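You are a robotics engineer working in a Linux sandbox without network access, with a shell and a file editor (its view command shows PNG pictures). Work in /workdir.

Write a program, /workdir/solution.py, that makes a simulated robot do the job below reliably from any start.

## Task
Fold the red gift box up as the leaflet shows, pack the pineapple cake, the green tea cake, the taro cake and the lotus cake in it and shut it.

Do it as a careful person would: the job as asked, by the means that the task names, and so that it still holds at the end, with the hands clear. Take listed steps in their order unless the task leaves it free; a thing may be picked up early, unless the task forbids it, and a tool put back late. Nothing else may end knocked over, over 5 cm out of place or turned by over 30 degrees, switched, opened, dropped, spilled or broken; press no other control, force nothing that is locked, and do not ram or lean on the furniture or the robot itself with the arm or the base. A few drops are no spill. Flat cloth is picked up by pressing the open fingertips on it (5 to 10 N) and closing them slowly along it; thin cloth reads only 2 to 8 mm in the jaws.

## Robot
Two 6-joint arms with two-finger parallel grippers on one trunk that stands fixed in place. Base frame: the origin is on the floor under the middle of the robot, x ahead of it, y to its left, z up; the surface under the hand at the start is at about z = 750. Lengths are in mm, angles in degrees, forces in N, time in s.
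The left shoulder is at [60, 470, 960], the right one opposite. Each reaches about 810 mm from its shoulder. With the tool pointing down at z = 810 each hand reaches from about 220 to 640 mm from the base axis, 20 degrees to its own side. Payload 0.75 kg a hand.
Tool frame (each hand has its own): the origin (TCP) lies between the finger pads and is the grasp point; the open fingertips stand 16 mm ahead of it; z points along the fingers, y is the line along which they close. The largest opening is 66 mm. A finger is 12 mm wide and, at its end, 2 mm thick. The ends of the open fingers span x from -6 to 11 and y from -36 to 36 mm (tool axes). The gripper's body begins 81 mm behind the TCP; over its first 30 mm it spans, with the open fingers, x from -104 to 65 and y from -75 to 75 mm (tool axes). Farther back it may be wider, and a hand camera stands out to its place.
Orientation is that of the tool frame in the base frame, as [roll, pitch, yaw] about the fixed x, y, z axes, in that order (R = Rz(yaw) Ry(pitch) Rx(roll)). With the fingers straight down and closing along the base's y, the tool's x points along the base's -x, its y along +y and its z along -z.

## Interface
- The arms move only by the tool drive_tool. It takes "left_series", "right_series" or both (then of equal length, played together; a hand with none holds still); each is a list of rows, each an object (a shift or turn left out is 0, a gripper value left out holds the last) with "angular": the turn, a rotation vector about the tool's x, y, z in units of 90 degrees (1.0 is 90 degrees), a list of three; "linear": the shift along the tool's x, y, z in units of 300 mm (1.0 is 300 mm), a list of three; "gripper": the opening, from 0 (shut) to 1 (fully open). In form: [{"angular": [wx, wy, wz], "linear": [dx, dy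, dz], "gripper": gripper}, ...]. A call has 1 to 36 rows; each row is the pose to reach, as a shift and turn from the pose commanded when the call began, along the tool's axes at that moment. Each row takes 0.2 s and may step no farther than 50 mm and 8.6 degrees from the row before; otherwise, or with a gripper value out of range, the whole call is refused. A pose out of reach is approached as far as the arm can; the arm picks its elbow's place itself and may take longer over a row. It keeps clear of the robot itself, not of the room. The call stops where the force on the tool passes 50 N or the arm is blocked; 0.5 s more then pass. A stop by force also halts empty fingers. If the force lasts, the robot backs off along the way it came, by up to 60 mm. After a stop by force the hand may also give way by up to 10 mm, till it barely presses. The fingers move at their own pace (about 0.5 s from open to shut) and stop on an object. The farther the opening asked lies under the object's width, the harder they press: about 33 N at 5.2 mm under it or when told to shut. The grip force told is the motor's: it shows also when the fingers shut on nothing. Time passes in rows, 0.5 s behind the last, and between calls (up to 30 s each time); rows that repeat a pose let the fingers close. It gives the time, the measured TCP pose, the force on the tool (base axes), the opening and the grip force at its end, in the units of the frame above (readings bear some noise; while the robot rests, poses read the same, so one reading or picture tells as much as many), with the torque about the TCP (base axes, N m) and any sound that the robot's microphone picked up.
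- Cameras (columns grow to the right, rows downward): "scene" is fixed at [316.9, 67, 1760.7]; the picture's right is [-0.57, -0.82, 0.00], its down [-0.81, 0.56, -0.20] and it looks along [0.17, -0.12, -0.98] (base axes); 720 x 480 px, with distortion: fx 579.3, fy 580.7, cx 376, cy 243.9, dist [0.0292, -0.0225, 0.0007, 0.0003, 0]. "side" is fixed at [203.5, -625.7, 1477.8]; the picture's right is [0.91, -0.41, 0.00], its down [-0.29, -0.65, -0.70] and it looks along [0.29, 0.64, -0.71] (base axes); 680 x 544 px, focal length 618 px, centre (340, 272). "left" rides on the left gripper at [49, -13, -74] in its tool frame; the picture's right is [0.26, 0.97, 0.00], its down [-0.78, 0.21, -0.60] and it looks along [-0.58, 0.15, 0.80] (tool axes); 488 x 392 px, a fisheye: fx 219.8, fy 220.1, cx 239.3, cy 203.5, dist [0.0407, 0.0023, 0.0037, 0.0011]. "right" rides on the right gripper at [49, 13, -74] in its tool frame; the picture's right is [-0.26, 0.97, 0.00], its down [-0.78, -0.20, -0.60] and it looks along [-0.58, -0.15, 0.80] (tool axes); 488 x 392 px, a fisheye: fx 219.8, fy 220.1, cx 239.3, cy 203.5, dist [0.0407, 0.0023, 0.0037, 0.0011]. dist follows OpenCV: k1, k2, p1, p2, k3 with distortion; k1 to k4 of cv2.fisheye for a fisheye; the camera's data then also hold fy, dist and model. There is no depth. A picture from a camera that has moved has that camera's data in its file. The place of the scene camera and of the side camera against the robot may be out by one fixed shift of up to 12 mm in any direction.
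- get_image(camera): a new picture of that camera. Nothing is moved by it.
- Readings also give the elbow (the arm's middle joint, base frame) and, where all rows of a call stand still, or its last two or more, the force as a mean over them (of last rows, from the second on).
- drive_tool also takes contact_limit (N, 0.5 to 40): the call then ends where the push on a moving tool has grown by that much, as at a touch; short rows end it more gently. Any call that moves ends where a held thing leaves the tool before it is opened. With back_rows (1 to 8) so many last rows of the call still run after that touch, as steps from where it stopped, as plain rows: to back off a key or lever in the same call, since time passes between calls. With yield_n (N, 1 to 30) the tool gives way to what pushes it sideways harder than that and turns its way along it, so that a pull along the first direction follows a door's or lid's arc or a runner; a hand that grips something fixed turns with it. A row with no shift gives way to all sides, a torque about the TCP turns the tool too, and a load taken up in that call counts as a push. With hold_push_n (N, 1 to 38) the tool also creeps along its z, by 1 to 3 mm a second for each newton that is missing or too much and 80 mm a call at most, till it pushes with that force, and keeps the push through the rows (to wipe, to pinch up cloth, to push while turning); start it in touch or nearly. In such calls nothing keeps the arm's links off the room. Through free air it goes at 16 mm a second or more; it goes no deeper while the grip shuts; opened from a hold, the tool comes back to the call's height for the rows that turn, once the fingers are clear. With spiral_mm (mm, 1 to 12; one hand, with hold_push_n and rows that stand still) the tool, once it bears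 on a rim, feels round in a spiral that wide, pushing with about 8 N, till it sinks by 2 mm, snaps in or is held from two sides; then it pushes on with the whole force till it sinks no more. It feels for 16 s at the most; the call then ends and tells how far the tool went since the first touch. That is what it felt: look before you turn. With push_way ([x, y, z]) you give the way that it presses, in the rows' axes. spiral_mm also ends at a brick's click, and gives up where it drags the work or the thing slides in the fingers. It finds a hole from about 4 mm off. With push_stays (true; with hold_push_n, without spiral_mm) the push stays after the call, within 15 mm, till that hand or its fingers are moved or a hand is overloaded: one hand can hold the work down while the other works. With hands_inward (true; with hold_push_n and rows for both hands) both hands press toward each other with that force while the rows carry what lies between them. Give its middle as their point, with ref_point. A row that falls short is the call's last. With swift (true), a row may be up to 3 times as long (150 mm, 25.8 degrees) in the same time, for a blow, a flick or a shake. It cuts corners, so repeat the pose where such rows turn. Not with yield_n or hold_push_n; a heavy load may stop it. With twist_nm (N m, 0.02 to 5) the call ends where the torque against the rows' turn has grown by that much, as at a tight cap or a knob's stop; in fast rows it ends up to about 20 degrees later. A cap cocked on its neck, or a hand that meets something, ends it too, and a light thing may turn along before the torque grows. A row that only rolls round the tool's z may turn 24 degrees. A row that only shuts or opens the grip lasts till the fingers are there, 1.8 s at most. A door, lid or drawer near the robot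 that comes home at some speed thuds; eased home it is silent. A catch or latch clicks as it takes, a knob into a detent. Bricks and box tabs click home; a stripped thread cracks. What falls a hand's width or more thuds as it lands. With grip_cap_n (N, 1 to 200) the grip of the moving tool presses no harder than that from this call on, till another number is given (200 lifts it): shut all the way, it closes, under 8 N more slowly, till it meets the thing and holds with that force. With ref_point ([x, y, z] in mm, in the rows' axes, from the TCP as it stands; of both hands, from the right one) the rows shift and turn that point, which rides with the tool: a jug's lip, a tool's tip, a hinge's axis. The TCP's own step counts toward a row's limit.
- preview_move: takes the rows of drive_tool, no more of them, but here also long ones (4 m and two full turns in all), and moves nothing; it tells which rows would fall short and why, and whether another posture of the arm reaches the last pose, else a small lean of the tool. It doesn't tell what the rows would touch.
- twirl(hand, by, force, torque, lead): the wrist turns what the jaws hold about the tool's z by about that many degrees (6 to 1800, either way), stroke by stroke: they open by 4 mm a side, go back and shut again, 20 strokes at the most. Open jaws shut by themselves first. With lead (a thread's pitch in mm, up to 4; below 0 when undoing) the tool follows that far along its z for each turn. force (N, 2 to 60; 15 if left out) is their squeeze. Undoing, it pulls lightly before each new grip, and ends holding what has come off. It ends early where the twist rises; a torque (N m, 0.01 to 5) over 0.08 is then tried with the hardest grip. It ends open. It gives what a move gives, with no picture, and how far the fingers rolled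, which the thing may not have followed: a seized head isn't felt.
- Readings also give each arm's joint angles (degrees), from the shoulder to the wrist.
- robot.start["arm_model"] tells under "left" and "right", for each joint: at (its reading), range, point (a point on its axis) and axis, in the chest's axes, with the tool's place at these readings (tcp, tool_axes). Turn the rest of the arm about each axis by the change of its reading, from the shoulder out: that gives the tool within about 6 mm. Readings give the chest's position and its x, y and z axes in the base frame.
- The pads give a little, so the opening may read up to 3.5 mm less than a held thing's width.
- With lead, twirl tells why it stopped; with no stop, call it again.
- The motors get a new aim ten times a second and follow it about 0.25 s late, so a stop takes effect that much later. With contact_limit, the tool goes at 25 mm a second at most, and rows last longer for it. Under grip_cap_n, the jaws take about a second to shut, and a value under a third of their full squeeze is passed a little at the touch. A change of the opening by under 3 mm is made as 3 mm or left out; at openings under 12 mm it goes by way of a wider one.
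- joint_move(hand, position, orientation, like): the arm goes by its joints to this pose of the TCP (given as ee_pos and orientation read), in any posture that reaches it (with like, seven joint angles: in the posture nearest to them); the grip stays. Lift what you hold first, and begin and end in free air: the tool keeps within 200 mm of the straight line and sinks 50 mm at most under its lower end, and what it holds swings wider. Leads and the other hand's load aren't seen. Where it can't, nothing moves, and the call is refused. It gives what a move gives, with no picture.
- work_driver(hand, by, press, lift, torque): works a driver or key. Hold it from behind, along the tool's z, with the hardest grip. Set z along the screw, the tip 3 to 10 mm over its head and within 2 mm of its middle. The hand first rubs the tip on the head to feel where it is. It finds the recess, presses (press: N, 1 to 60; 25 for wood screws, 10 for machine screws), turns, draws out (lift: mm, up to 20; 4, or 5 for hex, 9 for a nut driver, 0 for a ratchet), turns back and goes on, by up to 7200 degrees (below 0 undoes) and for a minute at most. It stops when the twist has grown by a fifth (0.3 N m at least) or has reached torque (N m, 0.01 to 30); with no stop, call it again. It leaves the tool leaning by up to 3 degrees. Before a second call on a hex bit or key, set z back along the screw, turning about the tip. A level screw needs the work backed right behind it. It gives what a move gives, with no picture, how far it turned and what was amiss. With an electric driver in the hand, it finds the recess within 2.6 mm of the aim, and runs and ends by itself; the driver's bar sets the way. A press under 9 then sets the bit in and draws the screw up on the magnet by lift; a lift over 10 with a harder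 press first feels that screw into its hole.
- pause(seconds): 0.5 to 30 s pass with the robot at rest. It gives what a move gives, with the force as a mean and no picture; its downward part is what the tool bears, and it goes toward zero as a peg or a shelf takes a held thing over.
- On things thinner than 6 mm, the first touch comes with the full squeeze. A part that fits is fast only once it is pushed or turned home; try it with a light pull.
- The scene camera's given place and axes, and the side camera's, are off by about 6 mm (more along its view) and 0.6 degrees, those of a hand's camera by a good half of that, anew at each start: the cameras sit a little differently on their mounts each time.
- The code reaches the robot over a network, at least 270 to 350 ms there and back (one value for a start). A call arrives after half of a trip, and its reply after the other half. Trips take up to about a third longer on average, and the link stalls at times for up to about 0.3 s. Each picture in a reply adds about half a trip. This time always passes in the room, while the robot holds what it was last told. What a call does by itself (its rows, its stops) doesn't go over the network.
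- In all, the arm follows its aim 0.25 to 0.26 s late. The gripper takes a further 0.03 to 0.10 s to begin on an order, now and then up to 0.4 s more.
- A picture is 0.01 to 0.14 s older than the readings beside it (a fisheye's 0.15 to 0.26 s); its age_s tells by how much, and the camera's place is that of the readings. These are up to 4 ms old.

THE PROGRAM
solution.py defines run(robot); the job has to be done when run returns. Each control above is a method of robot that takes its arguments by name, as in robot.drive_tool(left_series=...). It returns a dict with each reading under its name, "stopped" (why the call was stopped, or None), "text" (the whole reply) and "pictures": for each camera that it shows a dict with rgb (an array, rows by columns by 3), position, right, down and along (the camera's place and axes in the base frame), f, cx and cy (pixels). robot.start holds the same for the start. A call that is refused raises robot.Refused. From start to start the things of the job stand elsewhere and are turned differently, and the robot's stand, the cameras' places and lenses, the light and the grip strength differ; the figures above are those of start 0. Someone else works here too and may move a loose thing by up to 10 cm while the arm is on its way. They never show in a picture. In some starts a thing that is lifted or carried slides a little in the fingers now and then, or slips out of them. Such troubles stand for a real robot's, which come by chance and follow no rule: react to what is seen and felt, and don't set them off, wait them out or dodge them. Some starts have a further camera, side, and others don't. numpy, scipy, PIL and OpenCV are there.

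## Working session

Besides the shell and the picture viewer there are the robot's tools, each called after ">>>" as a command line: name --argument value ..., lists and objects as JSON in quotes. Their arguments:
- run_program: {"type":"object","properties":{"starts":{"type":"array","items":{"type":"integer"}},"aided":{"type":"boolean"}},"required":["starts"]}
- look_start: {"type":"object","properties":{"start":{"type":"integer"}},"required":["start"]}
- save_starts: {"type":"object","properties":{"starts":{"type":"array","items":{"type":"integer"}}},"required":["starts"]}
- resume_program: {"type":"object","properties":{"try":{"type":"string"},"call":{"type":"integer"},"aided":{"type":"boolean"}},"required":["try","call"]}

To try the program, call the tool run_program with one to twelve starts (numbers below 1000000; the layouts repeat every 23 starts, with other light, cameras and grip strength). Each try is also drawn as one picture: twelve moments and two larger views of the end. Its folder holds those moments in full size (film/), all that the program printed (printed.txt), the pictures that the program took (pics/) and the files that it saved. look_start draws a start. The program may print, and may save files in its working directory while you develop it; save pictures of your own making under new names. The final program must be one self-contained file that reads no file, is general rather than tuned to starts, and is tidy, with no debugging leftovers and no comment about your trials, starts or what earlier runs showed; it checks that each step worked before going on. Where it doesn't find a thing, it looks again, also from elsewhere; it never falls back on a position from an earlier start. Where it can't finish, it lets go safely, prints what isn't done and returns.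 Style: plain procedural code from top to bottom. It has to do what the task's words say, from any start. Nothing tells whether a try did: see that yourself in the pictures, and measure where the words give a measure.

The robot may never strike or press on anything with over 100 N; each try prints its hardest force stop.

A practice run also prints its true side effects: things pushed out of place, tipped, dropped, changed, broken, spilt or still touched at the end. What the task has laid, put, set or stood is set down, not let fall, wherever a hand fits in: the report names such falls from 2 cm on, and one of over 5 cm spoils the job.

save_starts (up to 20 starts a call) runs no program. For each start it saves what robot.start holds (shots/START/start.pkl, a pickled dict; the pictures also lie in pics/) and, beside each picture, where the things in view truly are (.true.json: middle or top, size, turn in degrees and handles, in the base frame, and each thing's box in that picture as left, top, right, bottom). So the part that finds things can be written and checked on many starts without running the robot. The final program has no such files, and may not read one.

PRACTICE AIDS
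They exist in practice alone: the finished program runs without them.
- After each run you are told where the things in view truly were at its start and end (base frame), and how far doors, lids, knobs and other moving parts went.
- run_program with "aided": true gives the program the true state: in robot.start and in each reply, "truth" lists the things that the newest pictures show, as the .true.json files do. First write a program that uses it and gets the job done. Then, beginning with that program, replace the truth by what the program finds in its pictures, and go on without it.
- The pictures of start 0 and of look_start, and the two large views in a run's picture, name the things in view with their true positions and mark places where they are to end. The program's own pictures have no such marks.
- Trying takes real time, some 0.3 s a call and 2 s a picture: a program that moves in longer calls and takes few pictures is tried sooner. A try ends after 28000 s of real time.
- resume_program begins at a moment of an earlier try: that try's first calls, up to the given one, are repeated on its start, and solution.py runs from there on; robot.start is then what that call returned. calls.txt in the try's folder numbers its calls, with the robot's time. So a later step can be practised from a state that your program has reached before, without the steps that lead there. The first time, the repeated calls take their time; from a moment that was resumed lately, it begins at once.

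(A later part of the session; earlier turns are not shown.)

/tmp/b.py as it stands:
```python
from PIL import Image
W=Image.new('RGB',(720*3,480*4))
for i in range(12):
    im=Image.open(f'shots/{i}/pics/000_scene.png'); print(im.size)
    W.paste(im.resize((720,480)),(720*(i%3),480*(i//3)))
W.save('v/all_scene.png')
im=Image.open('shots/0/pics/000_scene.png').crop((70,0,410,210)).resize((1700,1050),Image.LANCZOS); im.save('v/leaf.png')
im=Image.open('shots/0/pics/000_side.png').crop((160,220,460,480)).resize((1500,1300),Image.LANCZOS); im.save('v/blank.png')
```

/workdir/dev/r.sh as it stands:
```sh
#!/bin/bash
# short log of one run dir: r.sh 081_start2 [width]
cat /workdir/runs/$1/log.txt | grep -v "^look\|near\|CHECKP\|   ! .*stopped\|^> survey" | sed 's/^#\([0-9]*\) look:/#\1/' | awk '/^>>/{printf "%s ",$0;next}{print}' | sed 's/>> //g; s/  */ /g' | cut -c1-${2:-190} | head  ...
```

```bash
cd /workdir/dev; ls; cat dbg.py
```

```text
an1.py
an10.py
an11.py
an12.py
an13.py
an2.py
an3.py
an4.py
an5.py
an6.py
an7.py
an8.py
an9.py
b.py
c.py
common.py
dbg.py
e1.py
e10.py
e11.py
e11_side_ok.py
e12.py
e13.py
e14.py
e15.py
e16.py
e17.py
e18.py
e19.py
e2.py
e20.py
e21.py
e22.py
e23.py
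e24.py
e3.py
e4.py
e5.py
e6.py
e7.py
e8.py
e9.py
ed.py
geo.py
k.py
l.py
l.sh
l_v1.py
l_v2.py
lint.py
m.py
mk.sh
mock.py
mont.py
p.py
pk.sh
r.sh
ref.npy
s.py
s.sh
s_v1.py
s_v2.py
s_y3.py
sd.py
t.py
t_v1.py
v.py
z.py

# ---- debug helpers
import pickle, time, traceback
def log(*a):
    with open('log.txt','a') as f: __import__('builtins').print(*a,file=f)
np.set_printoptions(suppress=True,linewidth=200,precision=1)
SHORT={'front wall':'front','back wall':'back','lid':'lid','tuck flap':'tuck'}
for _s,_n in (('right','+'),('left','-')):
    for _a,_b in (('outer wall','outer'),('wall top','top'),('inner wall','inner'),('front ear','fear'),('back ear','bear'),('lid wing','wing')): SHORT[_s+' '+_a]=_b+_n
class Counted:
    def __init__(s,r,n=0): s.r=r; s.n=n; s.start=r.start; s.truth={}; s.Refused=getattr(r,"Refused",KeyError)
    def __getattr__(s,k):
        def f(**kw):
            s.n+=1; r=getattr(s.r,k)(**kw)
            if k in('drive_tool','joint_move','pause'):
                for l in r['text'].splitlines():
                    if not l.startswith(('clock','left_','right_','chest','left joints allow','right joints allow','stops so far')): log('   !',s.n,l)
            if k=='get_image':
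                for t in r.get('truth',[]): s.truth[t['name']]=t
            return r
        return f
def checkpoint(name):
    st={k:v for k,v in STATE.items() if k not in('robot','views','pics')}
    pickle.dump((st,ARM,STATE['robot'].n),open(name+'.ck','wb')); name.isdigit() or log("CHECKPOINT",name,"call",STATE["robot"].n)
def restore(robot,path):
    st,arm,n=pickle.load(open('/workdir/runs/'+path+'.ck','rb')); STATE.update(st); ARM.update(arm); STATE['robot']=Counted(robot,n); STATE['views']=[]; STATE.setdefault('loose',{n for n in STATE['folds'] if n not in STATE.get('latched',[]) and n[:3]!='top'}); STATE['folds']={**FLAT,**STATE['folds']}; STATE['carrying']=False; STATE['talk']=0; [a.setdefault('guessed',False) for a in ARM.values()]
_k=[0]; _last={}
def peek(label,cams=('left','right','scene','side'),pics=None,extra=None):
    rb=STATE['robot']; ims=[]
    if not pics: rb.truth={}; pics=[snap(c) for c in cams if c in HANDS or c in STATE['fixed']]
    pics=[{k:v for k,v in p.items() if k not in('red','even','votes')} for p in pics]
    for p in pics:
        im=p['rgb']; c=p['name']
        if c not in HANDS:
            m=apply(inv(p['pose'])@STATE['box'],[0,30,50]); u=project(p,m); s=400/(p['f']*400/m[2])
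            im=cv2.warpAffine(im,np.array([[s,0,240-s*u[0]],[0,s,196-s*u[1]]]),(480,392),flags=cv2.INTER_CUBIC)
        ims.append((255*(im/255.)**0.7).astype(np.uint8))
    im=np.ascontiguousarray(np.hstack(ims)); cv2.putText(im,'%d %s'%(_k[0],label),(5,20),0,0.7,(0,0,255),2)
    cv2.imwrite('pk%02d.png'%_k[0],im[...,::-1])
    T=rb.truth; b=T.get('red gift box')
    pickle.dump((pics,T,{k:v for k,v in STATE.items() if k in('box','folds')},{h:(tip_pose(h),ARM[h]['q'],ARM[h]['grip']) for h in HANDS},extra),open('pk%02d.pkl'%_k[0],'wb'))
    log('#%d %s:'%(_k[0],label),' '.join('%s=%.0f'%x for x in sorted((SHORT[n[13:]],t['now']) for n,t in T.items() if 'now' in t and abs(t['now']-_last.get(n,0))>1.5)), '| box',b and '%d %d %d %d t%d'%(*b['centre'],b['yaw'],b['tilt'])); _k[0]+=1
    _last.update({n:t['now'] for n,t in T.items() if 'now' in t and abs(t['now']-_last.get(n,0))>1.5})
def where(h,label=''):
    with open('wh.pkl','ab') as f: pickle.dump((h,label,solve_joints(h,ARM[h]['command']),ARM[h]['q'],STATE['reply'][h+'_contact_force'],STATE['reply'][h+'_torque']),f)
    B=STATE['box']; r=STATE['reply']
    log('  ',label,h[0],'at',(inv(B)@tip_pose(h))[:3,3],'aim',(inv(B)@ARM[h]['aim'])[:3,3],'F',np.array(r[h+'_contact_force'])@B[:3,:3],'w',r[h+'_grip_width'])
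def print(*a,**k):
    if str(a[:1])[2:].startswith(('Not done','The box is')): log(a[0][:60])
    if k or str(a[:1])=="('EXC',)" or "MOCK" in globals() or "TR" in globals() or "bad" in globals(): __import__("builtins").print(*a,**k)
real_run=run
def run(robot):
    try: main(robot)
    except Exception: log(traceback.format_exc()[-700:]); print('EXC')
    checkpoint('end')
_look=look
def look(*s):
    if 'MOCK' in globals():
        send({h:swing(h,watching(h),66) for h in HANDS}); return 1
    rb=STATE['robot']; rb.truth={}; before=(STATE['box'],dict(STATE['folds'])); t0=time.process_time(); r=_look(*s); B=STATE['box']
    log('look %.2f (%.0fs) box'%(r,time.process_time()-t0),B[:3,3],'%.1f'%np.degrees(np.arctan2(B[1,0],B[0,0])),'moved',untwist(inv(before[0])@B)[[0,1,5]]*[1,1,57.3],' '.join('%s=%.0f'%(n,a) for n,a in sorted(STATE['folds'].items()) if abs(a)>2))
    peek('look',pics=STATE['pics'],extra=(before,s)); return r
_send0=send
def send(commands,**o):
    k=STATE.get('talk')
    if not k: return _send0(commands,**o)
    n=max(map(len,commands.values()))
    for i in range(0,n,k):
        _send0({h:r[min(i,len(r)-1):i+k] for h,r in commands.items()},**o)
        for h in commands: where(h)
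        if STATE.get('cams'): peek('t',STATE['cams'])
def traced(f,show=lambda r:''):
    def g(*a,**k):
        r=f(*a,**k); log('>',f.__name__,*[x for x in a if isinstance(x,str)],show(r),'call',STATE['robot'].n); return r
    g.__name__=f.__name__; return g
_attempt=attempt
def attempt(step,*a):
    def f(*a):
        try: step(*a)
        except Exception as e: log('TROUBLE',re.sub('the force on the tool passed its|\\(the readings.*','',str(e)),[x.name+':%d'%x.lineno for x in traceback.extract_tb(e.__traceback__)[1:]]); peek('trouble'); raise
    f.__name__=step.__name__
    checkpoint('%d'%STATE['robot'].n); log(">>",STATE["robot"].n,step.__name__,*[x for x in a if isinstance(x,str)])
    return _attempt(f,*a)
survey=traced(survey,str)
def cake_err(name,fit):
    t=STATE['robot'].truth.get(name+' cake')
    if not fit: return 'None'
    if not t: return str(fit[0][:2,3])
    return '%s err %s %.0f %s'%(fit[0][:2,3].round(),fit[0][:2,3]-t['centre'][:2],(np.degrees(np.arctan2(fit[0][1,0],fit[0][0,0]))-t['yaw']+90)%180-90,'' if fit[1]==FACES[0] else fit[1])
def lean(p): return {k:v for k,v in p.items() if k not in('red','even','votes')}
_find_cakes=find_cakes
def find_cakes(names):
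    t=time.process_time(); pics=_find_cakes(names)
    log('found (%.0fs, %d pics)'%(time.process_time()-t,len(pics)),*[n[0]+cake_err(n,STATE['cakes'][n]) for n in names])
    pickle.dump(([lean(p) for p in pics],STATE['box'],STATE['robot'].truth),open('over%d.pkl'%STATE['robot'].n,'wb')); return pics
_check_cake=check_cake
def check_cake(pic,name,xy,reach=22):
    r=_check_cake(pic,name,xy,reach)
    if reach==22:
        log('  near',name,cake_err(name,r and r[1:])); pickle.dump((lean(pic),name,xy,STATE['box'],STATE['robot'].truth),open('near%d.pkl'%STATE['robot'].n,'wb'))
    return r
```

```bash
cd /workdir/dev; cat k.py b.py m.py
```

```text
import contextlib
import itertools
import operator
import re

import numpy as np
import cv2
from scipy.optimize import least_squares
from scipy.spatial.transform import Rotation as Rot

HANDS = ("left", "right")
SIDE = {"left": 1.0, "right": -1.0}
UPPER, FORE, WRIST = np.hypot(60.0, 300.0), 300.0, 199.7
BEND = np.arctan2(60.0, 300.0)
FIRST = operator.itemgetter(0)


def unit(v):
    v = np.asarray(v, float)
    return v / np.linalg.norm(v)


def turn(axis, angle):
    """Homogeneous turn by angle (radians) about axis 0, 1 or 2."""
    i, j = (axis + 1) % 3, (axis + 2) % 3
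    T = np.eye(4)
    T[i, i] = T[j, j] = np.cos(angle)
    T[j, i] = np.sin(angle)
    T[i, j] = -T[j, i]
    return T


def shift(x, y, z):
    T = np.eye(4)
    T[:3, 3] = x, y, z
    return T


def pose(R, p):
    T = np.eye(4)
    T[:3, :3], T[:3, 3] = R, p
    return T


def twist(v):
    return pose(cv2.Rodrigues(np.array(v[3:6], float))[0], v[:3])


def untwist(T):
    return np.r_[T[:3, 3], Rot.from_matrix(T[:3, :3]).as_rotvec()]


def inv(T):
    return pose(T[:3, :3].T, -T[:3, :3].T @ T[:3, 3])


def apply(T, P):
    return np.asarray(P, float) @ T[:3, :3].T + T[:3, 3]


def links(hand, q):
    """Frames after each of the six joints, then the tool frame."""
    s = SIDE[hand]
    out = [shift(60, 470 * s, 959.9) @ turn(2, -s * q[0])]
    out.append(out[-1] @ turn(1, q[1]))
    out.append(out[-1] @ shift(60, 0, 300) @ turn(1, q[2]))
    out.append(out[-1] @ turn(2, -s * q[3]))
    out.append(out[-1] @ shift(0, 0, FORE) @ turn(1, q[4]))
    out.append(out[-1] @ turn(2, -s * q[5]))
    out.append(out[-1] @ shift(0, 0, WRIST))
    return out


def solve_joints(hand, T):
    """Joint angles for a tool pose, elbow up and wrist bent down; None if out of reach."""
    s = SIDE[hand]
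    w = apply(T, [0, 0, -WRIST]) - [60, 470 * s, 959.9]
    d = np.linalg.norm(w)
    if d > UPPER + FORE - 0.5:
        return None
    q0 = -s * np.arctan2(w[1], w[0])
    q1 = np.arctan2(np.hypot(w[0], w[1]), w[2]) - np.arccos((UPPER ** 2 + d * d - FORE ** 2) / (2 * UPPER * d)) - BEND
    q2 = np.arccos((d * d - UPPER ** 2 - FORE ** 2) / (2 * UPPER * FORE)) + BEND
    M = (turn(2, -s * q0) @ turn(1, q1 + q2))[:3, :3].T @ T[:3, :3]
    return np.array([q0, q1, q2, -s * np.arctan2(M[1, 2], M[0, 2]), np.arccos(np.clip(M[2, 2], -1, 1)),
                     -s * np.arctan2(M[2, 1], -M[2, 0])])


def read_pose(reply, hand):
    return pose(Rot.from_euler("xyz", reply[hand + "_orientation"], degrees=True).as_matrix(), reply[hand + "_ee_pos"])


def read_joints(reply, hand):
    return np.radians(np.delete(reply[hand + "_joint angles"], 2))


def camera_pose(pic):
    R = Rot.from_matrix(np.c_[pic["right"], pic["down"], pic["along"]]).as_matrix()
    return pose(R, pic["position"])


def project(pic, P):
    """Pixels of points given in the camera's own axes."""
    x, y, z = P[..., 0], P[..., 1], P[..., 2]
    k = pic.get("dist")
    if pic.get("model") == "fisheye":
        r = np.hypot(x, y) + 1e-9
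        t = np.arctan2(r, z)
        g = t * np.polyval([k[3], k[2], k[1], k[0], 1], t * t) / r
        a, b = x * g, y * g
    else:
        z = np.maximum(z, 1.0)
        a, b = x / z, y / z
        if k is not None:
            r2 = np.minimum(a * a + b * b, 1.5)
            g = np.polyval([k[4], k[1], k[0], 1], r2)
            a, b = (a * g + 2 * k[2] * a * b + k[3] * (r2 + 2 * a * a),
                    b * g + k[2] * (r2 + 2 * b * b) + 2 * k[3] * a * b)
    return np.stack([pic["cx"] + pic["f"] * a, pic["cy"] + pic.get("fy", pic["f"]) * b], -1)


# ---------------------------------------------------------------- the box

def mirrored(half):
    return half + [(-u, v) for u, v in half[::-1]]


def make_panels():
    """name -> (parent, axis of the crease, its sense, its place, outline in the flat blank)."""
    notch = [(11 * np.sin(a), -107 + 11 * np.cos(a)) for a in np.radians([10, 30, 50, 70, 90])]
    panels = {
        "floor": (None, 0, 0, 0, mirrored([(88.3, -54), (88.3, 54)])),
        "front": ("floor", 0, -1, -54, mirrored(notch + [(85, -107), (85, -54)])),
        "back": ("floor", 0, 1, 54, mirrored([(85, 54), (85, 107)])),
        "lid": ("back", 0, 1, 107, mirrored([(77, 107), (77, 211.4)])),
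        "tuck": ("lid", 0, 1, 211.4, mirrored([(72, 211.4), (72, 238), (69.7, 246), (65, 252.5), (58, 256.7), (50, 258)])),
    }
    ear = [(85, 56), (131, 57), (135, 61), (135, 88.5), (110, 103), (85, 104.5)]
    wing = [(77, 108.5), (89, 113), (99, 121), (110, 135), (120.5, 154), (120.5, 189.5), (77, 204.5)]
    for s, n in ((1, "+"), (-1, "-")):
        for name, parent, at, outline in (
                ("outer", "floor", 88.3, [(88.3, -55), (142, -55), (142, 55), (88.3, 55)]),
                ("top", "outer" + n, 141.3, [(141.3, -51), (148.1, -51), (148.1, 51), (141.3, 51)]),
                ("inner", "top" + n, 148.1, [(148.1, -51), (199.3, -48), (199.3, 48), (148.1, 51)]),
                ("fear", "front", 85, [(u, -v) for u, v in ear[::-1]]),
                ("bear", "back", 85, ear),
                ("wing", "lid", 77, wing)):
            panels[name + n] = (parent, 1, -s, s * at, [(s * u, v) for u, v in outline[::s]])
    return panels


PANELS = make_panels()
FLAT = dict.fromkeys(PANELS, 0.0)
CARD = 3.0


def panel_frames(folds):
    """Where each panel of the flat blank lies in the box's frame, for fold angles in degrees."""
    frames = {}
    for name, (parent, axis, sense, at, _) in PANELS.items():
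        if parent is None:
            frames[name] = np.eye(4)
            continue
        p = np.array([at * axis, at * (1 - axis), CARD / 2])
        frames[name] = frames[parent] @ shift(*p) @ turn(axis, sense * np.radians(folds[name])) @ shift(*-p)
    return frames


def make_rims():
    """name -> points along the panel's outline and the outward direction at each."""
    rims = {}
    for name, panel in PANELS.items():
        corners = np.array(panel[4], float)
        points, normals, dense = [], [], []
        for a, b in zip(corners, np.roll(corners, -1, 0)):
            n = max(1, int(np.linalg.norm(b - a) / 5))
            d = unit(b - a)
            points += [np.r_[a + (b - a) * (i + 0.5) / n, 0] for i in range(n)]
            dense += [np.r_[a + (b - a) * i / n, 0] for i in range(n)]
            normals += [[d[1], -d[0], 0]] * n
        rims[name] = np.array(points), np.array(normals), np.array(dense)
    return rims


RIMS = make_rims()


def silhouette(pic, view, folds):
    """Rim points of the model that lie on its outline in the picture: panel, point, pixel, outward direction."""
    frames = panel_frames(folds)
    h, w = pic["rgb"].shape[:2]
    mask = np.zeros((h, w), np.uint8)
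    names, points, pixels, normals = [], [], [], []
    for name, (P, N, dense) in RIMS.items():
        T = view @ frames[name]
        for z in (0, CARD / 2, CARD):
            cv2.fillPoly(mask, [np.round(project(pic, apply(T, dense + [0, 0, z])) * 8).astype(np.int32)], 1, shift=3)
        low, high = project(pic, apply(T, P)), project(pic, apply(T, P + [0, 0, CARD]))
        along = project(pic, apply(T, P + np.cross([0, 0, 1], N))) - low
        n = np.c_[along[:, 1], -along[:, 0]] / (np.linalg.norm(along, axis=1)[:, None] + 1e-9)
        n *= np.sign(np.sum(n * (project(pic, apply(T, P + N)) - low), 1))[:, None]
        upper = np.sum((high - low) * n, 1) > 0
        names += [name] * len(P)
        points.append(P + np.outer(upper, [0, 0, CARD]))
        pixels.append(np.where(upper[:, None], high, low))
        normals.append(n)
    names, points, pixels, normals = np.array(names), np.vstack(points), np.vstack(pixels), np.vstack(normals)
    keep = np.all((pixels > 6) & (pixels < [w - 7, h - 7]), 1)
    for step in (2, 4):
        at = np.clip(np.round(pixels + step * normals).astype(int), 0, [w - 1, h - 1])
        keep &= mask[at[:, 1], at[:, 0]] == 0
    return names[keep], points[keep], pixels[keep], normals[keep], mask


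def redness(pic):
    """How much of each pixel is red card (0 to 1), and its brightness against the table's."""
    if "red" not in pic:
        rgb = cv2.GaussianBlur(pic["rgb"].astype(np.float32), (0, 0), 0.7)
        low = rgb.min(2)
        pale = rgb[(low > 0.55 * rgb.max(2)) & (low > 0.7 * np.percentile(low, 98))]
        rgb /= np.median(pale, 0) if len(pale) > 50 else 160.0
        rest = np.maximum(rgb[..., 1], 0.5 * (rgb[..., 1] + rgb[..., 2]))
        pic["even"] = rgb
        pic["red"] = (rgb[..., 0] - rest) / (rgb[..., 0] + rest + 0.15)
    return pic["red"], pic["even"]


def find_edges(pic, pixels, normals, reach):
    """For each outline point, how far outward the card really ends; NaN where that isn't seen."""
    red, even = redness(pic)
    steps = np.arange(-reach - 3, reach + 3.01, 0.5)
    at = (pixels[:, None] + steps[None, :, None] * normals[:, None]).astype(np.float32)
    r = cv2.remap(red, at[..., 0], at[..., 1], cv2.INTER_LINEAR)
    g = cv2.remap(even[..., 1], at[..., 0], at[..., 1], cv2.INTER_LINEAR)
    slope = g[:, 7:-5] - g[:, 5:-7]
    good = (r[:, 1:-11] > 0.2) & (r[:, 11:-1] < 0.14) & (g[:, 11:-1] > 0.55) & (slope > 0.04)
    good &= (slope >= g[:, 8:-4] - g[:, 6:-6]) & (slope >= g[:, 6:-6] - g[:, 4:-8])
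    best = np.argmin(np.where(good, np.abs(steps[6:-6]) - 10 * slope, 1e3), 1)
    rows = np.arange(len(pixels))
    a, b, c = (g[rows, best + 7 + k] - g[rows, best + 5 + k] for k in (-1, 0, 1))
    fine = 0.25 * (a - c) / np.minimum(a - 2 * b + c, -1e-6)
    return np.where(good[rows, best], steps[6:-6][best] + np.clip(fine, -0.5, 0.5), np.nan)


# ---------------------------------------------------------------- moving the arms

TIP = shift(2.5, 0, 16)
MASSES = [(1, 0.79, [20, 0, 226]), (2, 0.32, [0, 0, 106]), (3, 0.41, [0, 0, 251]), (4, 0.12, [0, 0, 47]),
          (5, 0.85, [-17, 0, 109])]
STIFFNESS = np.array([75.0, 340.0, 270.0, 70.0, 90.0, 15.0])
SAG = np.radians([0, 0.145, 0.09, 0.4, 0.3, 0])
DRAG = np.radians([0.16, 0.33, 0.42, 0.2, 0.2, 0.25])
DRAG_BY_LOAD = np.radians([0, 0.058, 0, 0, 0, 0])
HOME = np.radians([10, -5, 95, 0, 80, 0])
LOWEST = np.radians([-100, -95, 16, -160, 7, -165])
HIGHEST = np.radians([120, 67, 170, 160, 120, 165])

STATE = {}
ARM = {}


class Trouble(Exception):
    """A step could not be done."""


def jacobian(hand, q, point=None, frames=None):
    """Shift (mm) and turn of a point on the arm for each radian of each joint."""
    frames = frames or links(hand, q)
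    point = (frames[6] @ TIP)[:3, 3] if point is None else point
    lines = np.array([frames[i][:3, 1] if i in (1, 2, 4) else -SIDE[hand] * frames[i][:3, 2] for i in range(6)])
    return np.c_[np.cross(lines, point - np.array([F[:3, 3] for F in frames[:6]])), lines].T


def weight_torque(hand, q):
    frames = links(hand, q)
    return sum(-9.81e-3 * mass * jacobian(hand, q, apply(frames[k], at), frames)[2] * (np.arange(6) <= k)
               for k, mass, at in MASSES)


def tip_pose(hand, q=None):
    """Where the fingertips truly are."""
    arm = ARM[hand]
    return arm["base"] @ links(hand, (arm["q"] if q is None else q) + arm["offsets"])[6] @ TIP


def joints_for(hand, T):
    q = solve_joints(hand, inv(ARM[hand]["base"]) @ T @ inv(TIP))
    if q is None or np.any(q < LOWEST) or np.any(q > HIGHEST):
        raise Trouble("a place is out of the %s hand's reach %s" % (hand, q is not None and np.degrees(q)))
    return q - ARM[hand]["offsets"]


def note(reply):
    STATE["reply"] = reply
    for hand in HANDS:
        q = read_joints(reply, hand)
        miss = read_pose(reply, hand)[:3, 3] - links(hand, q)[6][:3, 3]
        J = jacobian(hand, q)[:3]
        ARM[hand]["q"] = q + J.T @ np.linalg.solve(J @ J.T + 1e4 * np.eye(3), miss)
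    return reply


def jump(hand, q):
    """Go to a posture by the joints. This also makes the commanded pose known again."""
    T = links(hand, q)[6]
    note(STATE["robot"].joint_move(hand=hand, position=T[:3, 3].tolist(),
                                   orientation=Rot.from_matrix(T[:3, :3]).as_euler("xyz", degrees=True).tolist()))
    ARM[hand].update(command=T, wanted=q, aim=tip_pose(hand, q), lean=np.zeros(6), trim=np.zeros(6), force=np.zeros(3),
                     guessed=False)


def command_for(hand, T, force):
    """The pose to command so that the soft arm, with its sag and friction, gets to T and pushes there."""
    arm = ARM[hand]
    q = joints_for(hand, T)
    load = weight_torque(hand, q)
    arm["lean"] = np.clip(arm["lean"] + (q - arm["wanted"]) / np.radians(0.1), -1, 1)
    arm.update(wanted=q, aim=T, force=force)
    push = jacobian(hand, q)[:3].T @ force / 1000 / STIFFNESS
    return links(hand, q - SAG * load + arm["lean"] * (DRAG + DRAG_BY_LOAD * np.abs(load)) + push + arm["trim"])[6]


def blend(A, B, t):
    step = untwist(inv(A) @ B)
    return A @ twist(step * t)


def send(commands, **options):
    """Play lists of (commanded pose, opening), one list a hand. Card that gives way in the jaws doesn't end them."""
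    count = max(len(rows) for rows in commands.values())
    queue = [{hand: rows[min(i, len(rows) - 1)] for hand, rows in commands.items()} for i in range(count)]
    while queue:
        part, series = [], {hand + "_series": [] for hand in queue[0]}
        last = {hand: ARM[hand]["command"] for hand in queue[0]}
        while queue and len(part) < 36:
            steps = [untwist(inv(last[hand]) @ queue[0][hand][0]) for hand in last]
            n = 1 + int(max(max(np.linalg.norm(v[:3]) / 45, np.linalg.norm(v[3:]) / np.radians(8)) for v in steps))
            row = {hand: (blend(last[hand], T, 1 / n), grip) for hand, (T, grip) in queue[0].items()}
            ways = {hand: untwist(inv(ARM[hand]["command"]) @ row[hand][0]) / np.repeat([300, np.pi / 2], 3) for hand in last}
            if max(np.linalg.norm(v.reshape(2, 3), axis=1).max() for v in ways.values()) > 0.97:
                break
            for hand, v in ways.items():
                series[hand + "_series"].append({"linear": v[:3].tolist(), "angular": v[3:].tolist(), "gripper": float(row[hand][1] / 66)})
                last[hand] = row[hand][0]
            part.append(row)
            queue = queue[n == 1:]
        reply = note(STATE["robot"].drive_tool(**series, **options))
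        STATE["heard"] += [line for line in reply["text"].splitlines() if "click" in line]
        for hand in last:
            ARM[hand]["command"], ARM[hand]["grip"] = part[-1][hand]
        if reply["stopped"]:
            held = {hand: (arm["command"], arm["grip"]) for hand, arm in ARM.items()}
            for hand, arm in ARM.items():
                arm.update(command=links(hand, arm["q"] - SAG * weight_torque(hand, arm["q"]))[6], guessed=True)
            slip = re.search(r"row (\d+).*held thing left", reply["stopped"])
            if STATE["carrying"] or not slip:
                raise Trouble(reply["stopped"])
            queue = [{**held, **row} for row in part[int(slip[1]) - 1:] + queue]


def route(hand, poses, speed=100, grip=None, force=(0, 0, 0)):
    """Commands along straight lines through the given fingertip poses, at a speed in mm/s."""
    arm = ARM[hand]
    poses = [arm["aim"]] + list(poses)
    steps = [untwist(inv(A) @ B) for A, B in zip(poses, poses[1:])]
    ends = np.cumsum([max(np.linalg.norm(v[:3]), 120 * np.linalg.norm(v[3:]), 1e-6) for v in steps])
    n = max(2, int(np.ceil(ends[-1] / (0.2 * speed))))
    marks = np.linspace(0, ends[-1], n + 1)[1:]
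    if ends[-1] / n > 5:
        marks = np.r_[marks[:-1], ends[-1] - np.array([0.35, 0.08, 0]) * ends[-1] / n]
    before, rows = arm["force"], []
    for k, t in enumerate(np.interp(marks, np.r_[0, ends], np.arange(len(poses)))):
        i = min(int(t), len(steps) - 1)
        push = before + (np.asarray(force) - before) * min(1, (k + 1) / 2)
        rows.append((command_for(hand, blend(poses[i], poses[i + 1], t - i), push), arm["grip"] if grip is None else grip))
    return rows


def move(hand, *poses, speed=100, grip=None, force=(0, 0, 0), **options):
    send({hand: route(hand, poses or [ARM[hand]["aim"]], speed, grip, force)}, **options)


def settle(hand, within=1.0):
    """In free air, work off what friction has left between the fingertips and their aim."""
    arm = ARM[hand]
    for _ in range(3):
        if np.linalg.norm(tip_pose(hand)[:3, 3] - arm["aim"][:3, 3]) < within:
            break
        miss = arm["wanted"] - arm["q"]
        off = np.abs(miss) * np.linalg.norm(jacobian(hand, arm["q"])[:3], axis=0) > 0.4 * within
        behind = off & (miss * arm["lean"] > 0) & (np.abs(arm["lean"]) > 0.9)
        arm["trim"] = np.clip(arm["trim"] + np.where(behind, miss, 0), -0.01, 0.01)
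        arm["lean"] = np.where(off, np.sign(miss), arm["lean"])
        move(hand)


def swing(hand, q, grip=None):
    """Commands that take the arm to a posture by its joints."""
    start = ARM[hand]["wanted"]
    n = 1 + int(np.max(np.abs(q - start)) / np.radians(5))
    ARM[hand]["trim"] = np.zeros(6)
    return route(hand, [tip_pose(hand, start + (q - start) * (i + 1) / n) for i in range(n)], 170, grip)


def straight(hand, T):
    """Poses on the straight line to T, turned the way round that the wrist can go."""
    ends = ARM[hand]["aim"][:3, 3], T[:3, 3]
    postures = np.linspace(ARM[hand]["wanted"], joints_for(hand, T), 9)
    return [pose(tip_pose(hand, q)[:3, :3], p) for q, p in zip(postures, np.linspace(*ends, 9))]


def recover():
    """Let go, draw both hands back from whatever they touch, and take up the home posture."""
    for hand in HANDS:
        ARM[hand].update(wanted=ARM[hand]["q"], aim=tip_pose(hand), force=np.zeros(3))
    if STATE["carrying"]:
        (hand, T), STATE["carrying"] = STATE["carrying"], None
        with contextlib.suppress(Trouble, STATE["robot"].Refused):
            if STATE["reply"][hand + "_grip_width"] > 15:
                move(hand, shift(0, 0, 75 + (T - tip_pose(hand))[2, 3]) @ tip_pose(hand))
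                move(hand, *straight(hand, shift(0, 0, 75) @ T), T)
    widths = {hand: STATE["reply"][hand + "_grip_width"] for hand in HANDS}
    for back in (0, 70):
        for hand in HANDS:
            with contextlib.suppress(Trouble, STATE["robot"].Refused):
                T = ARM[hand]["aim"]
                if T[2, 3] < 960:
                    move(hand, shift(0, 0, 2 + back / 3) @ T @ shift(0, 0, -back), grip=min(66, widths[hand] + 22) * (widths[hand] > 0.7))
    for hand in HANDS:
        jump(hand, HOME)
    send({hand: swing(hand, HOME, 66) for hand in HANDS}, grip_cap_n=200)


def begin(robot):
    STATE.update(robot=robot, heard=[], fixed={}, views=[], folds=dict(FLAT), loose=set(), cakes={}, carrying=None)
    for hand in HANDS:
        mount = inv(read_pose(robot.start, hand) @ TIP) @ camera_pose(robot.start["pictures"][hand])
        ARM[hand] = dict(base=np.eye(4), offsets=np.zeros(6), given_mount=mount, mount=mount, grip=66.0)
    for name in ("scene", "side"):
        if name in robot.start["pictures"]:
            STATE["fixed"][name] = camera_pose(robot.start["pictures"][name])
    for hand in HANDS:
        jump(hand, HOME)
```

```bash
cd /workdir; ls runs/086_start2 | grep -v "ck$\|pk\|near\|over" ; grep -n -A12 "def raise_side" runs/086_start2/*.py 2>/dev/null | head -40; for s in 086_start2 086_start1 086_start16 086_start12 087_start16; do echo == $s; dev/r.sh $s | grep -A1 "work_side" | cut -c1-120; done
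```

```text
calls.txt
film
film.png
log.txt
pics
printed.txt
solution.py
1026:def raise_side(hand, n):
1027-    """Get the shut fingertips well under a side's lifted end, and push the side up against the ears."""
1028-    frame = crease("outer" + n, 20)
1029-    go(hand, beside(frame, 125, 80, 45), 0)
1030-    move(hand, beside(frame, 125, 18, 45))
1031-    keys = 2 * [[STATE["folds"][name + n] for name in ("outer", "top", "inner")] + [45, 6, 45, 0, 0, 0]]
1032-    roll(hand, n, keys + [[8, 6, 44, 26, 2, 45, 0, 2, 0], [45, 10, 46, 24, 2, 35, 0, 2, 0], [92, 12, 55, 28, 2, 20, 0, 2, 0],
1033-                          [92, 15, 70, 32, 2, 20, 0, 2, 0], [40, 8, 30, 32, 8, 35, 0, 0, 0]])
1034-    move(hand, ARM[hand]["aim"] @ shift(0, 0, -50))
1035-
1036-
1037-def roll_side(hand, n):
1038-    """Roll a side's inner wall over the ears, and squeeze it together with the outer wall."""
== 086_start2
223 fold_side left + 223 work_side left + #10 inner+=13 top+=4 | box 397 0 743 90 t0
240 work_side left + #11 inner+=14 outer+=49 top+=8 | box 398 1 743 90 t0
252 work_side left + ! 263 heard: click, click
#12 bear+=90 inner+=99 outer+=90 top+=80 | box 398 1 743 90 t0
276 fold_side right - 276 work_side right - #13 inner-=13 top-=4 | box 398 4 743 90 t0
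292 work_side right - #14 bear-=85 inner-=15 outer-=45 top-=20 | box 398 6 743 90 t0
304 work_side right - ! 318 heard: click, click
#15 bear-=90 inner-=98 outer-=90 top-=81 | box 400 6 743 91 t0
== 086_start1
393 fold_side left + 393 work_side left + #14 inner+=36 | box 403 0 755 90 t0
409 work_side left + #15 inner+=41 outer+=38 | box 403 0 755 90 t0
421 work_side left + ! 450 heard: click, click
#16 bear+=90 bear-=78 fear+=90 inner+=88 outer+=90 top+=91 | box 399 1 755 90 t0
470 fold_side right - 470 work_side right - #17 inner-=18 | box 399 3 755 90 t0
485 work_side right - #18 bear-=84 fear-=84 inner-=20 outer-=45 top-=15 | box 399 6 755 90 t0
497 work_side right - ! 511 heard: click, click
#19 bear-=90 inner-=93 outer-=90 top-=86 | box 400 6 755 91 t0
== 086_start16
217 fold_side left + 217 work_side left + #9 inner+=36 | box 401 -3 755 90 t0
233 work_side left + #10 inner+=42 outer+=36 | box 401 -4 755 90 t0
245 work_side left + TROUBLE the side wall isn't in the fingers ['work_side:1632', 'roll_side:1046']
#11 trouble: bear+=88 bear-=104 fear+=87 fear-=101 inner+=109 outer+=65 top+=11 | box 402 -19 755 92 t0
--
285 work_side left + TROUBLE the side wall isn't in the fingers ['work_side:1632', 'roll_side:1046']
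#14 trouble: back=92 bear+=89 bear-=66 fear+=103 fear-=64 front=89 inner+=116 outer+=76 top+=4 | box 399 9 755 94 t0
--
310 work_side left + TROUBLE the side wall isn't in the fingers ['work_side:1632', 'roll_side:1046']
#16 trouble: back=72 fear+=78 front=80 outer+=36 | box 400 -100 755 89 t0
--
348 work_side left + TROUBLE the side wall isn't in the fingers ['work_side:1632', 'roll_side:1046']
#19 trouble: bear+=89 bear-=57 fear+=95 inner+=118 outer+=83 top+=-6 | box 405 10 755 92 t0
--
391 work_side left + #22 back=74 bear-=68 fear-=79 inner+=26 outer-=0 top+=54 | box 389 -55 755 91 t0
458 turn_box #23 bear+=80 outer+=27 | box 406 -5 755 90 t0
473 work_side left + TROUBLE the side wall isn't in the fingers ['work_side:1632', 'roll_side:1046']
#24 trouble: bear+=89 bear-=57 fear+=143 fear-=58 inner+=27 outer+=69 top+=84 | box 409 -2 755 93 t0
--
513 work_side left + TROUBLE the side wall isn't in the fingers ['work_side:1632', 'roll_side:1046']
#27 trouble: bear-=82 fear-=79 front=70 inner+=10 outer+=17 top+=69 | box 383 -57 755 90 t0
== 086_start12
272 fold_side left + 272 work_side left + #12 inner+=25 | box 403 -4 747 91 t0
288 work_side left + #13 inner+=27 outer+=46 | box 403 -4 747 91 t0
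300 work_side left + TROUBLE the side wall isn't in the fingers ['work_side:1632', 'roll_side:1046']
#14 trouble: back=89 bear+=90 fear+=74 fear-=82 outer+=18 | box 404 -4 747 91 t0
--
326 work_side left + #16 outer+=47 | box 404 -4 747 91 t0
339 work_side left + TROUBLE the side wall isn't in the fingers ['work_side:1632', 'roll_side:1046']
#17 trouble: bear+=90 bear-=89 fear-=88 outer+=19 | box 404 -4 747 91 t0
--
363 work_side left + #19 outer+=46 | box 404 -4 747 91 t0
376 work_side left + TROUBLE the side wall isn't in the fingers ['work_side:1632', 'roll_side:1046']
#20 trouble: bear+=119 fear+=88 fear-=85 inner+=152 outer+=26 top+=6 | box 404 -4 747 91 t0
--
400 work_side left + #22 outer+=37 | box 404 -4 747 91 t0
413 work_side left + TROUBLE the side wall isn't in the fingers ['work_side:1632', 'roll_side:1046']
#23 trouble: bear+=90 fear+=85 fear-=84 inner+=153 outer+=22 top+=6 | box 404 -3 747 91 t0
== 087_start16
226 fold_side left + 226 work_side left + #10 inner+=13 top+=5 | box 402 -3 755 90 t0
244 work_side left + #11 inner+=15 outer+=48 top+=14 | box 402 -4 755 89 t0
256 work_side left + ! 263 heard: click, click
#12 bear+=90 inner+=98 outer+=90 top+=81 | box 399 -3 755 91 t0
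276 fold_side right - 276 work_side right - #13 inner-=10 outer-=5 top-=5 | box 397 1 755 91 t0
294 work_side right - #14 bear-=86 fear-=85 inner-=12 outer-=45 top-=21 | box 397 6 755 92 t0
306 work_side right - ! 317 heard: click, click
#15 bear-=90 fear-=90 inner-=99 lid=-49 outer-=90 top-=80 | box 397 9 755 91 t0
```

```bash
cd /workdir/dev; ./r.sh 087_start16 200 | sed -n 22,52p; cat l.py
```

```text
330 press_tops 337 pack_cakes #16 inner+=85 inner-=86 top+=94 top-=94 | box 395 8 755 92 t0
343 pack taro #17 | box 395 7 755 91 t0
369 pack lotus #18 | box 396 6 755 91 t0
415 pack green tea #19 | box 396 6 755 92 t0
447 pack pineapple #20 | box 396 6 755 92 t0
472 shut_lid 472 bring left #21 | box 428 22 755 89 t0
485 work_wing left wing+ #22 lid=-28 wing+=87 | box 430 20 755 89 t0
505 work_wing right wing- #23 wing-=87 | box 430 21 755 89 t0
525 work_tuck #24 tuck=48 | box 430 21 755 89 t0
543 work_lid #25 back=91 front=91 lid=46 tuck=40 | box 376 -16 755 80 t0
564 bring left #26 | box 386 -48 755 71 t0
578 bring left #27 | box 432 -2 755 83 t0
594 bring left #28 lid=49 tuck=36 | box 437 19 755 85 t0
610 work_lid #29 | box 392 -11 755 83 t0
633 bring left #30 | box 434 -4 755 86 t0
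649 bring left #31 | box 438 20 755 88 t0
665 work_lid #32 | box 398 -8 755 89 t0
685 bring left #33 | box 403 -39 755 85 t0
699 bring left #34 | box 402 -75 755 81 t0
712 bring left #35 | box 399 -111 755 77 t0
726 bring left TROUBLE a place is out of the left hand's reach False ['bring:1135', 'go:861', 'joints_for:289']
#36 trouble: | box 399 -111 755 77 t0
#37 | box 399 -111 755 77 t0
743 bring left TROUBLE a place is out of the left hand's reach False ['bring:1135', 'go:861', 'joints_for:289']
#38 trouble: | box 399 -111 755 77 t0
#39 | box 399 -111 755 77 t0
760 bring left TROUBLE a place is out of the left hand's reach False ['bring:1135', 'go:861', 'joints_for:289']
#40 trouble: | box 399 -111 755 77 t0
#41 | box 399 -111 755 77 t0
777 bring left TROUBLE a place is out of the left hand's reach False ['bring:1135', 'go:861', 'joints_for:289']
#42 trouble: | box 399 -111 755 77 t0


# ---------------------------------------------------------------- the lid

def lid_frame(panel, **folds):
    return STATE["box"] @ panel_frames({**STATE["folds"], **folds})[panel]


def astride(hand, frame, u, v, slant, off=0.0):
    """The fingertips on either side of a panel's plane, coming from the hand's own side."""
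    s, a = SIDE[hand], np.radians(slant)
    return frame @ pose(axes([-s * np.cos(a), -np.sin(a), 0], [0, 45 - slant, 0]), [s * u, v, CARD / 2 + off])


def fold_wing(hand, name):
    """Lead a wing of the upright lid round its crease with one finger, while the other passes behind the lid."""
    def at(angle, radius=32):
        a = np.radians(angle)
        x, off = radius * np.cos(a) + 3.5 * np.sin(a), radius * np.sin(a) - 2 * np.cos(a)
        grip = 42 if angle < 100 else off + np.interp(angle, [120, 150], [8, 2])
        return astride(hand, lid_frame("lid"), 77 + x, 170, 25, off - grip / 2), grip

    start, end = min(STATE["folds"][name], 70) - 28, 157
    go(hand, shift(0, 0, 40) @ at(start, 70)[0], 42)
    move(hand, at(start, 70)[0], at(start)[0])
    settle(hand, 2)
    angles = np.r_[np.linspace(start, end, 22), end, end, np.linspace(end, 88, 8)]
    send({hand: [(command_for(hand, at(a)[0], 3 * lid_frame(name, **{name: a})[:3, 2]), at(a)[1]) for a in angles]})
    move(hand, ARM[hand]["aim"] @ shift(0, 0, -70))
    STATE["folds"][name] = 90


def work_wing(hand, name):
    """One hand stands the lid upright and holds it across its flat tuck flap; the other folds its wing."""
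    holder, rest = other(hand), STATE["folds"]["lid"]
    arc = [astride(holder, lid_frame("lid", lid=a), 5, 193, 78) for a in np.linspace(rest, 0, 6)]
    go(holder, arc[0] @ shift(0, 0, -110), 50)
    move(holder, arc[0])
    move(holder, grip=0)
    move(holder, *arc, speed=70, force=-10 * UP)
    STATE["folds"]["lid"] = 0
    fold_wing(hand, name)
    STATE["folds"]["lid"] = max(rest, -28)
    move(holder, astride(holder, lid_frame("lid"), 5, 193, 78), speed=70, force=-3 * UP)
    move(holder, grip=50)
    move(holder, ARM[holder]["aim"] @ shift(0, 0, -110))


def hold_tray():
    wall = leaning("right", apply(STATE["box"], [-86, 0, 57]), 45)
    go("right", shift(0, -10, 25) @ wall, 0)
    settle("right")
    move("right", wall, speed=30)
    move("right", force=-18 * UP)


def work_tuck():
    """Take the tuck flap by its faces and turn it round its crease."""
    lid, tuck = STATE["folds"]["lid"], STATE["folds"]["tuck"]
    arc = [astride("left", lid_frame("tuck", lid=a, tuck=b), 0, 221, 68) for a, b in
           np.vstack([np.linspace((lid, tuck), (-48, 108), 10), np.linspace((-48, 108), (-30, 55), 5)])]
    hold_tray()
    go("left", arc[0] @ shift(0, 0, -90), 50)
    move("left", arc[0])
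    settle("left", 2)
    move("left", grip=0)
    move("left", *arc, speed=70)
    move("left", grip=40)
    move("left", arc[-1] @ shift(0, 0, -70))
    let_go("right")
    STATE["folds"].update(lid=-30, tuck=55)


def lead_tuck():
    """Draw the lid down by its tuck flap with one fingertip, and lead that in behind the front wall."""
    def at(p, lean):
        R = turn(1, np.radians(lean))[:3, :3] @ axes([0, -0.4, -1], [0, -1, 0])
        return pose(R, p - 33 * R[:, 1] * np.sign(R[0, 1]) + 2 * UP)

    lid, tuck = STATE["folds"]["lid"], STATE["folds"]["tuck"]
    first = at(apply(lid_frame("tuck"), [0, 244, -14]), 0)
    go("left", shift(0, 0, 70) @ first, 66)
    move("left", first)
    settle("left")
    keys = np.array([(lid, tuck, 0, 0), (min(lid + 35, 54), max(tuck, 62), 0, 0), (57, 85, 6, 2), (60, 108, 14, 4), (60, 108, 14, 4), (76, 106, 19, 4)])
    rows = []
    for A, B in zip(keys, keys[1:]):
        for lid, tuck, lean, push in np.linspace(A, B, 4 + int(np.abs(B - A).max() / 4))[1:]:
            F = lid_frame("tuck", lid=lid, tuck=tuck)
            rows.append((command_for("left", at(apply(F, [0, 244, 0]), lean), push * (F[:3, 2] - 0.5 * UP)), 66))
    send({"left": rows})


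def work_lid():
    """One hand holds the tray while the other tucks the lid in; then the first presses the lid down."""
    hold_tray()
    lead_tuck()
    shut = leaning("right", apply(STATE["box"], [-45, -15, 55]), 30)
    let_go("right", 45)
    move("right", shift(0, 0, 45) @ shut, shift(0, 0, 14) @ shut, speed=50)
    move("left", ARM["left"]["aim"] @ shift(0, 0, -60), speed=40)
    for z in (7, 0):
        if tip_pose("right")[2, 3] > ARM["right"]["aim"][2, 3] + 11:
            raise Trouble("the lid doesn't go down")
        move("right", shift(0, 0, z) @ shut, speed=25, force=(z - 12) * UP)
    let_go("right")
    STATE["folds"].update(lid=90, tuck=90)
```

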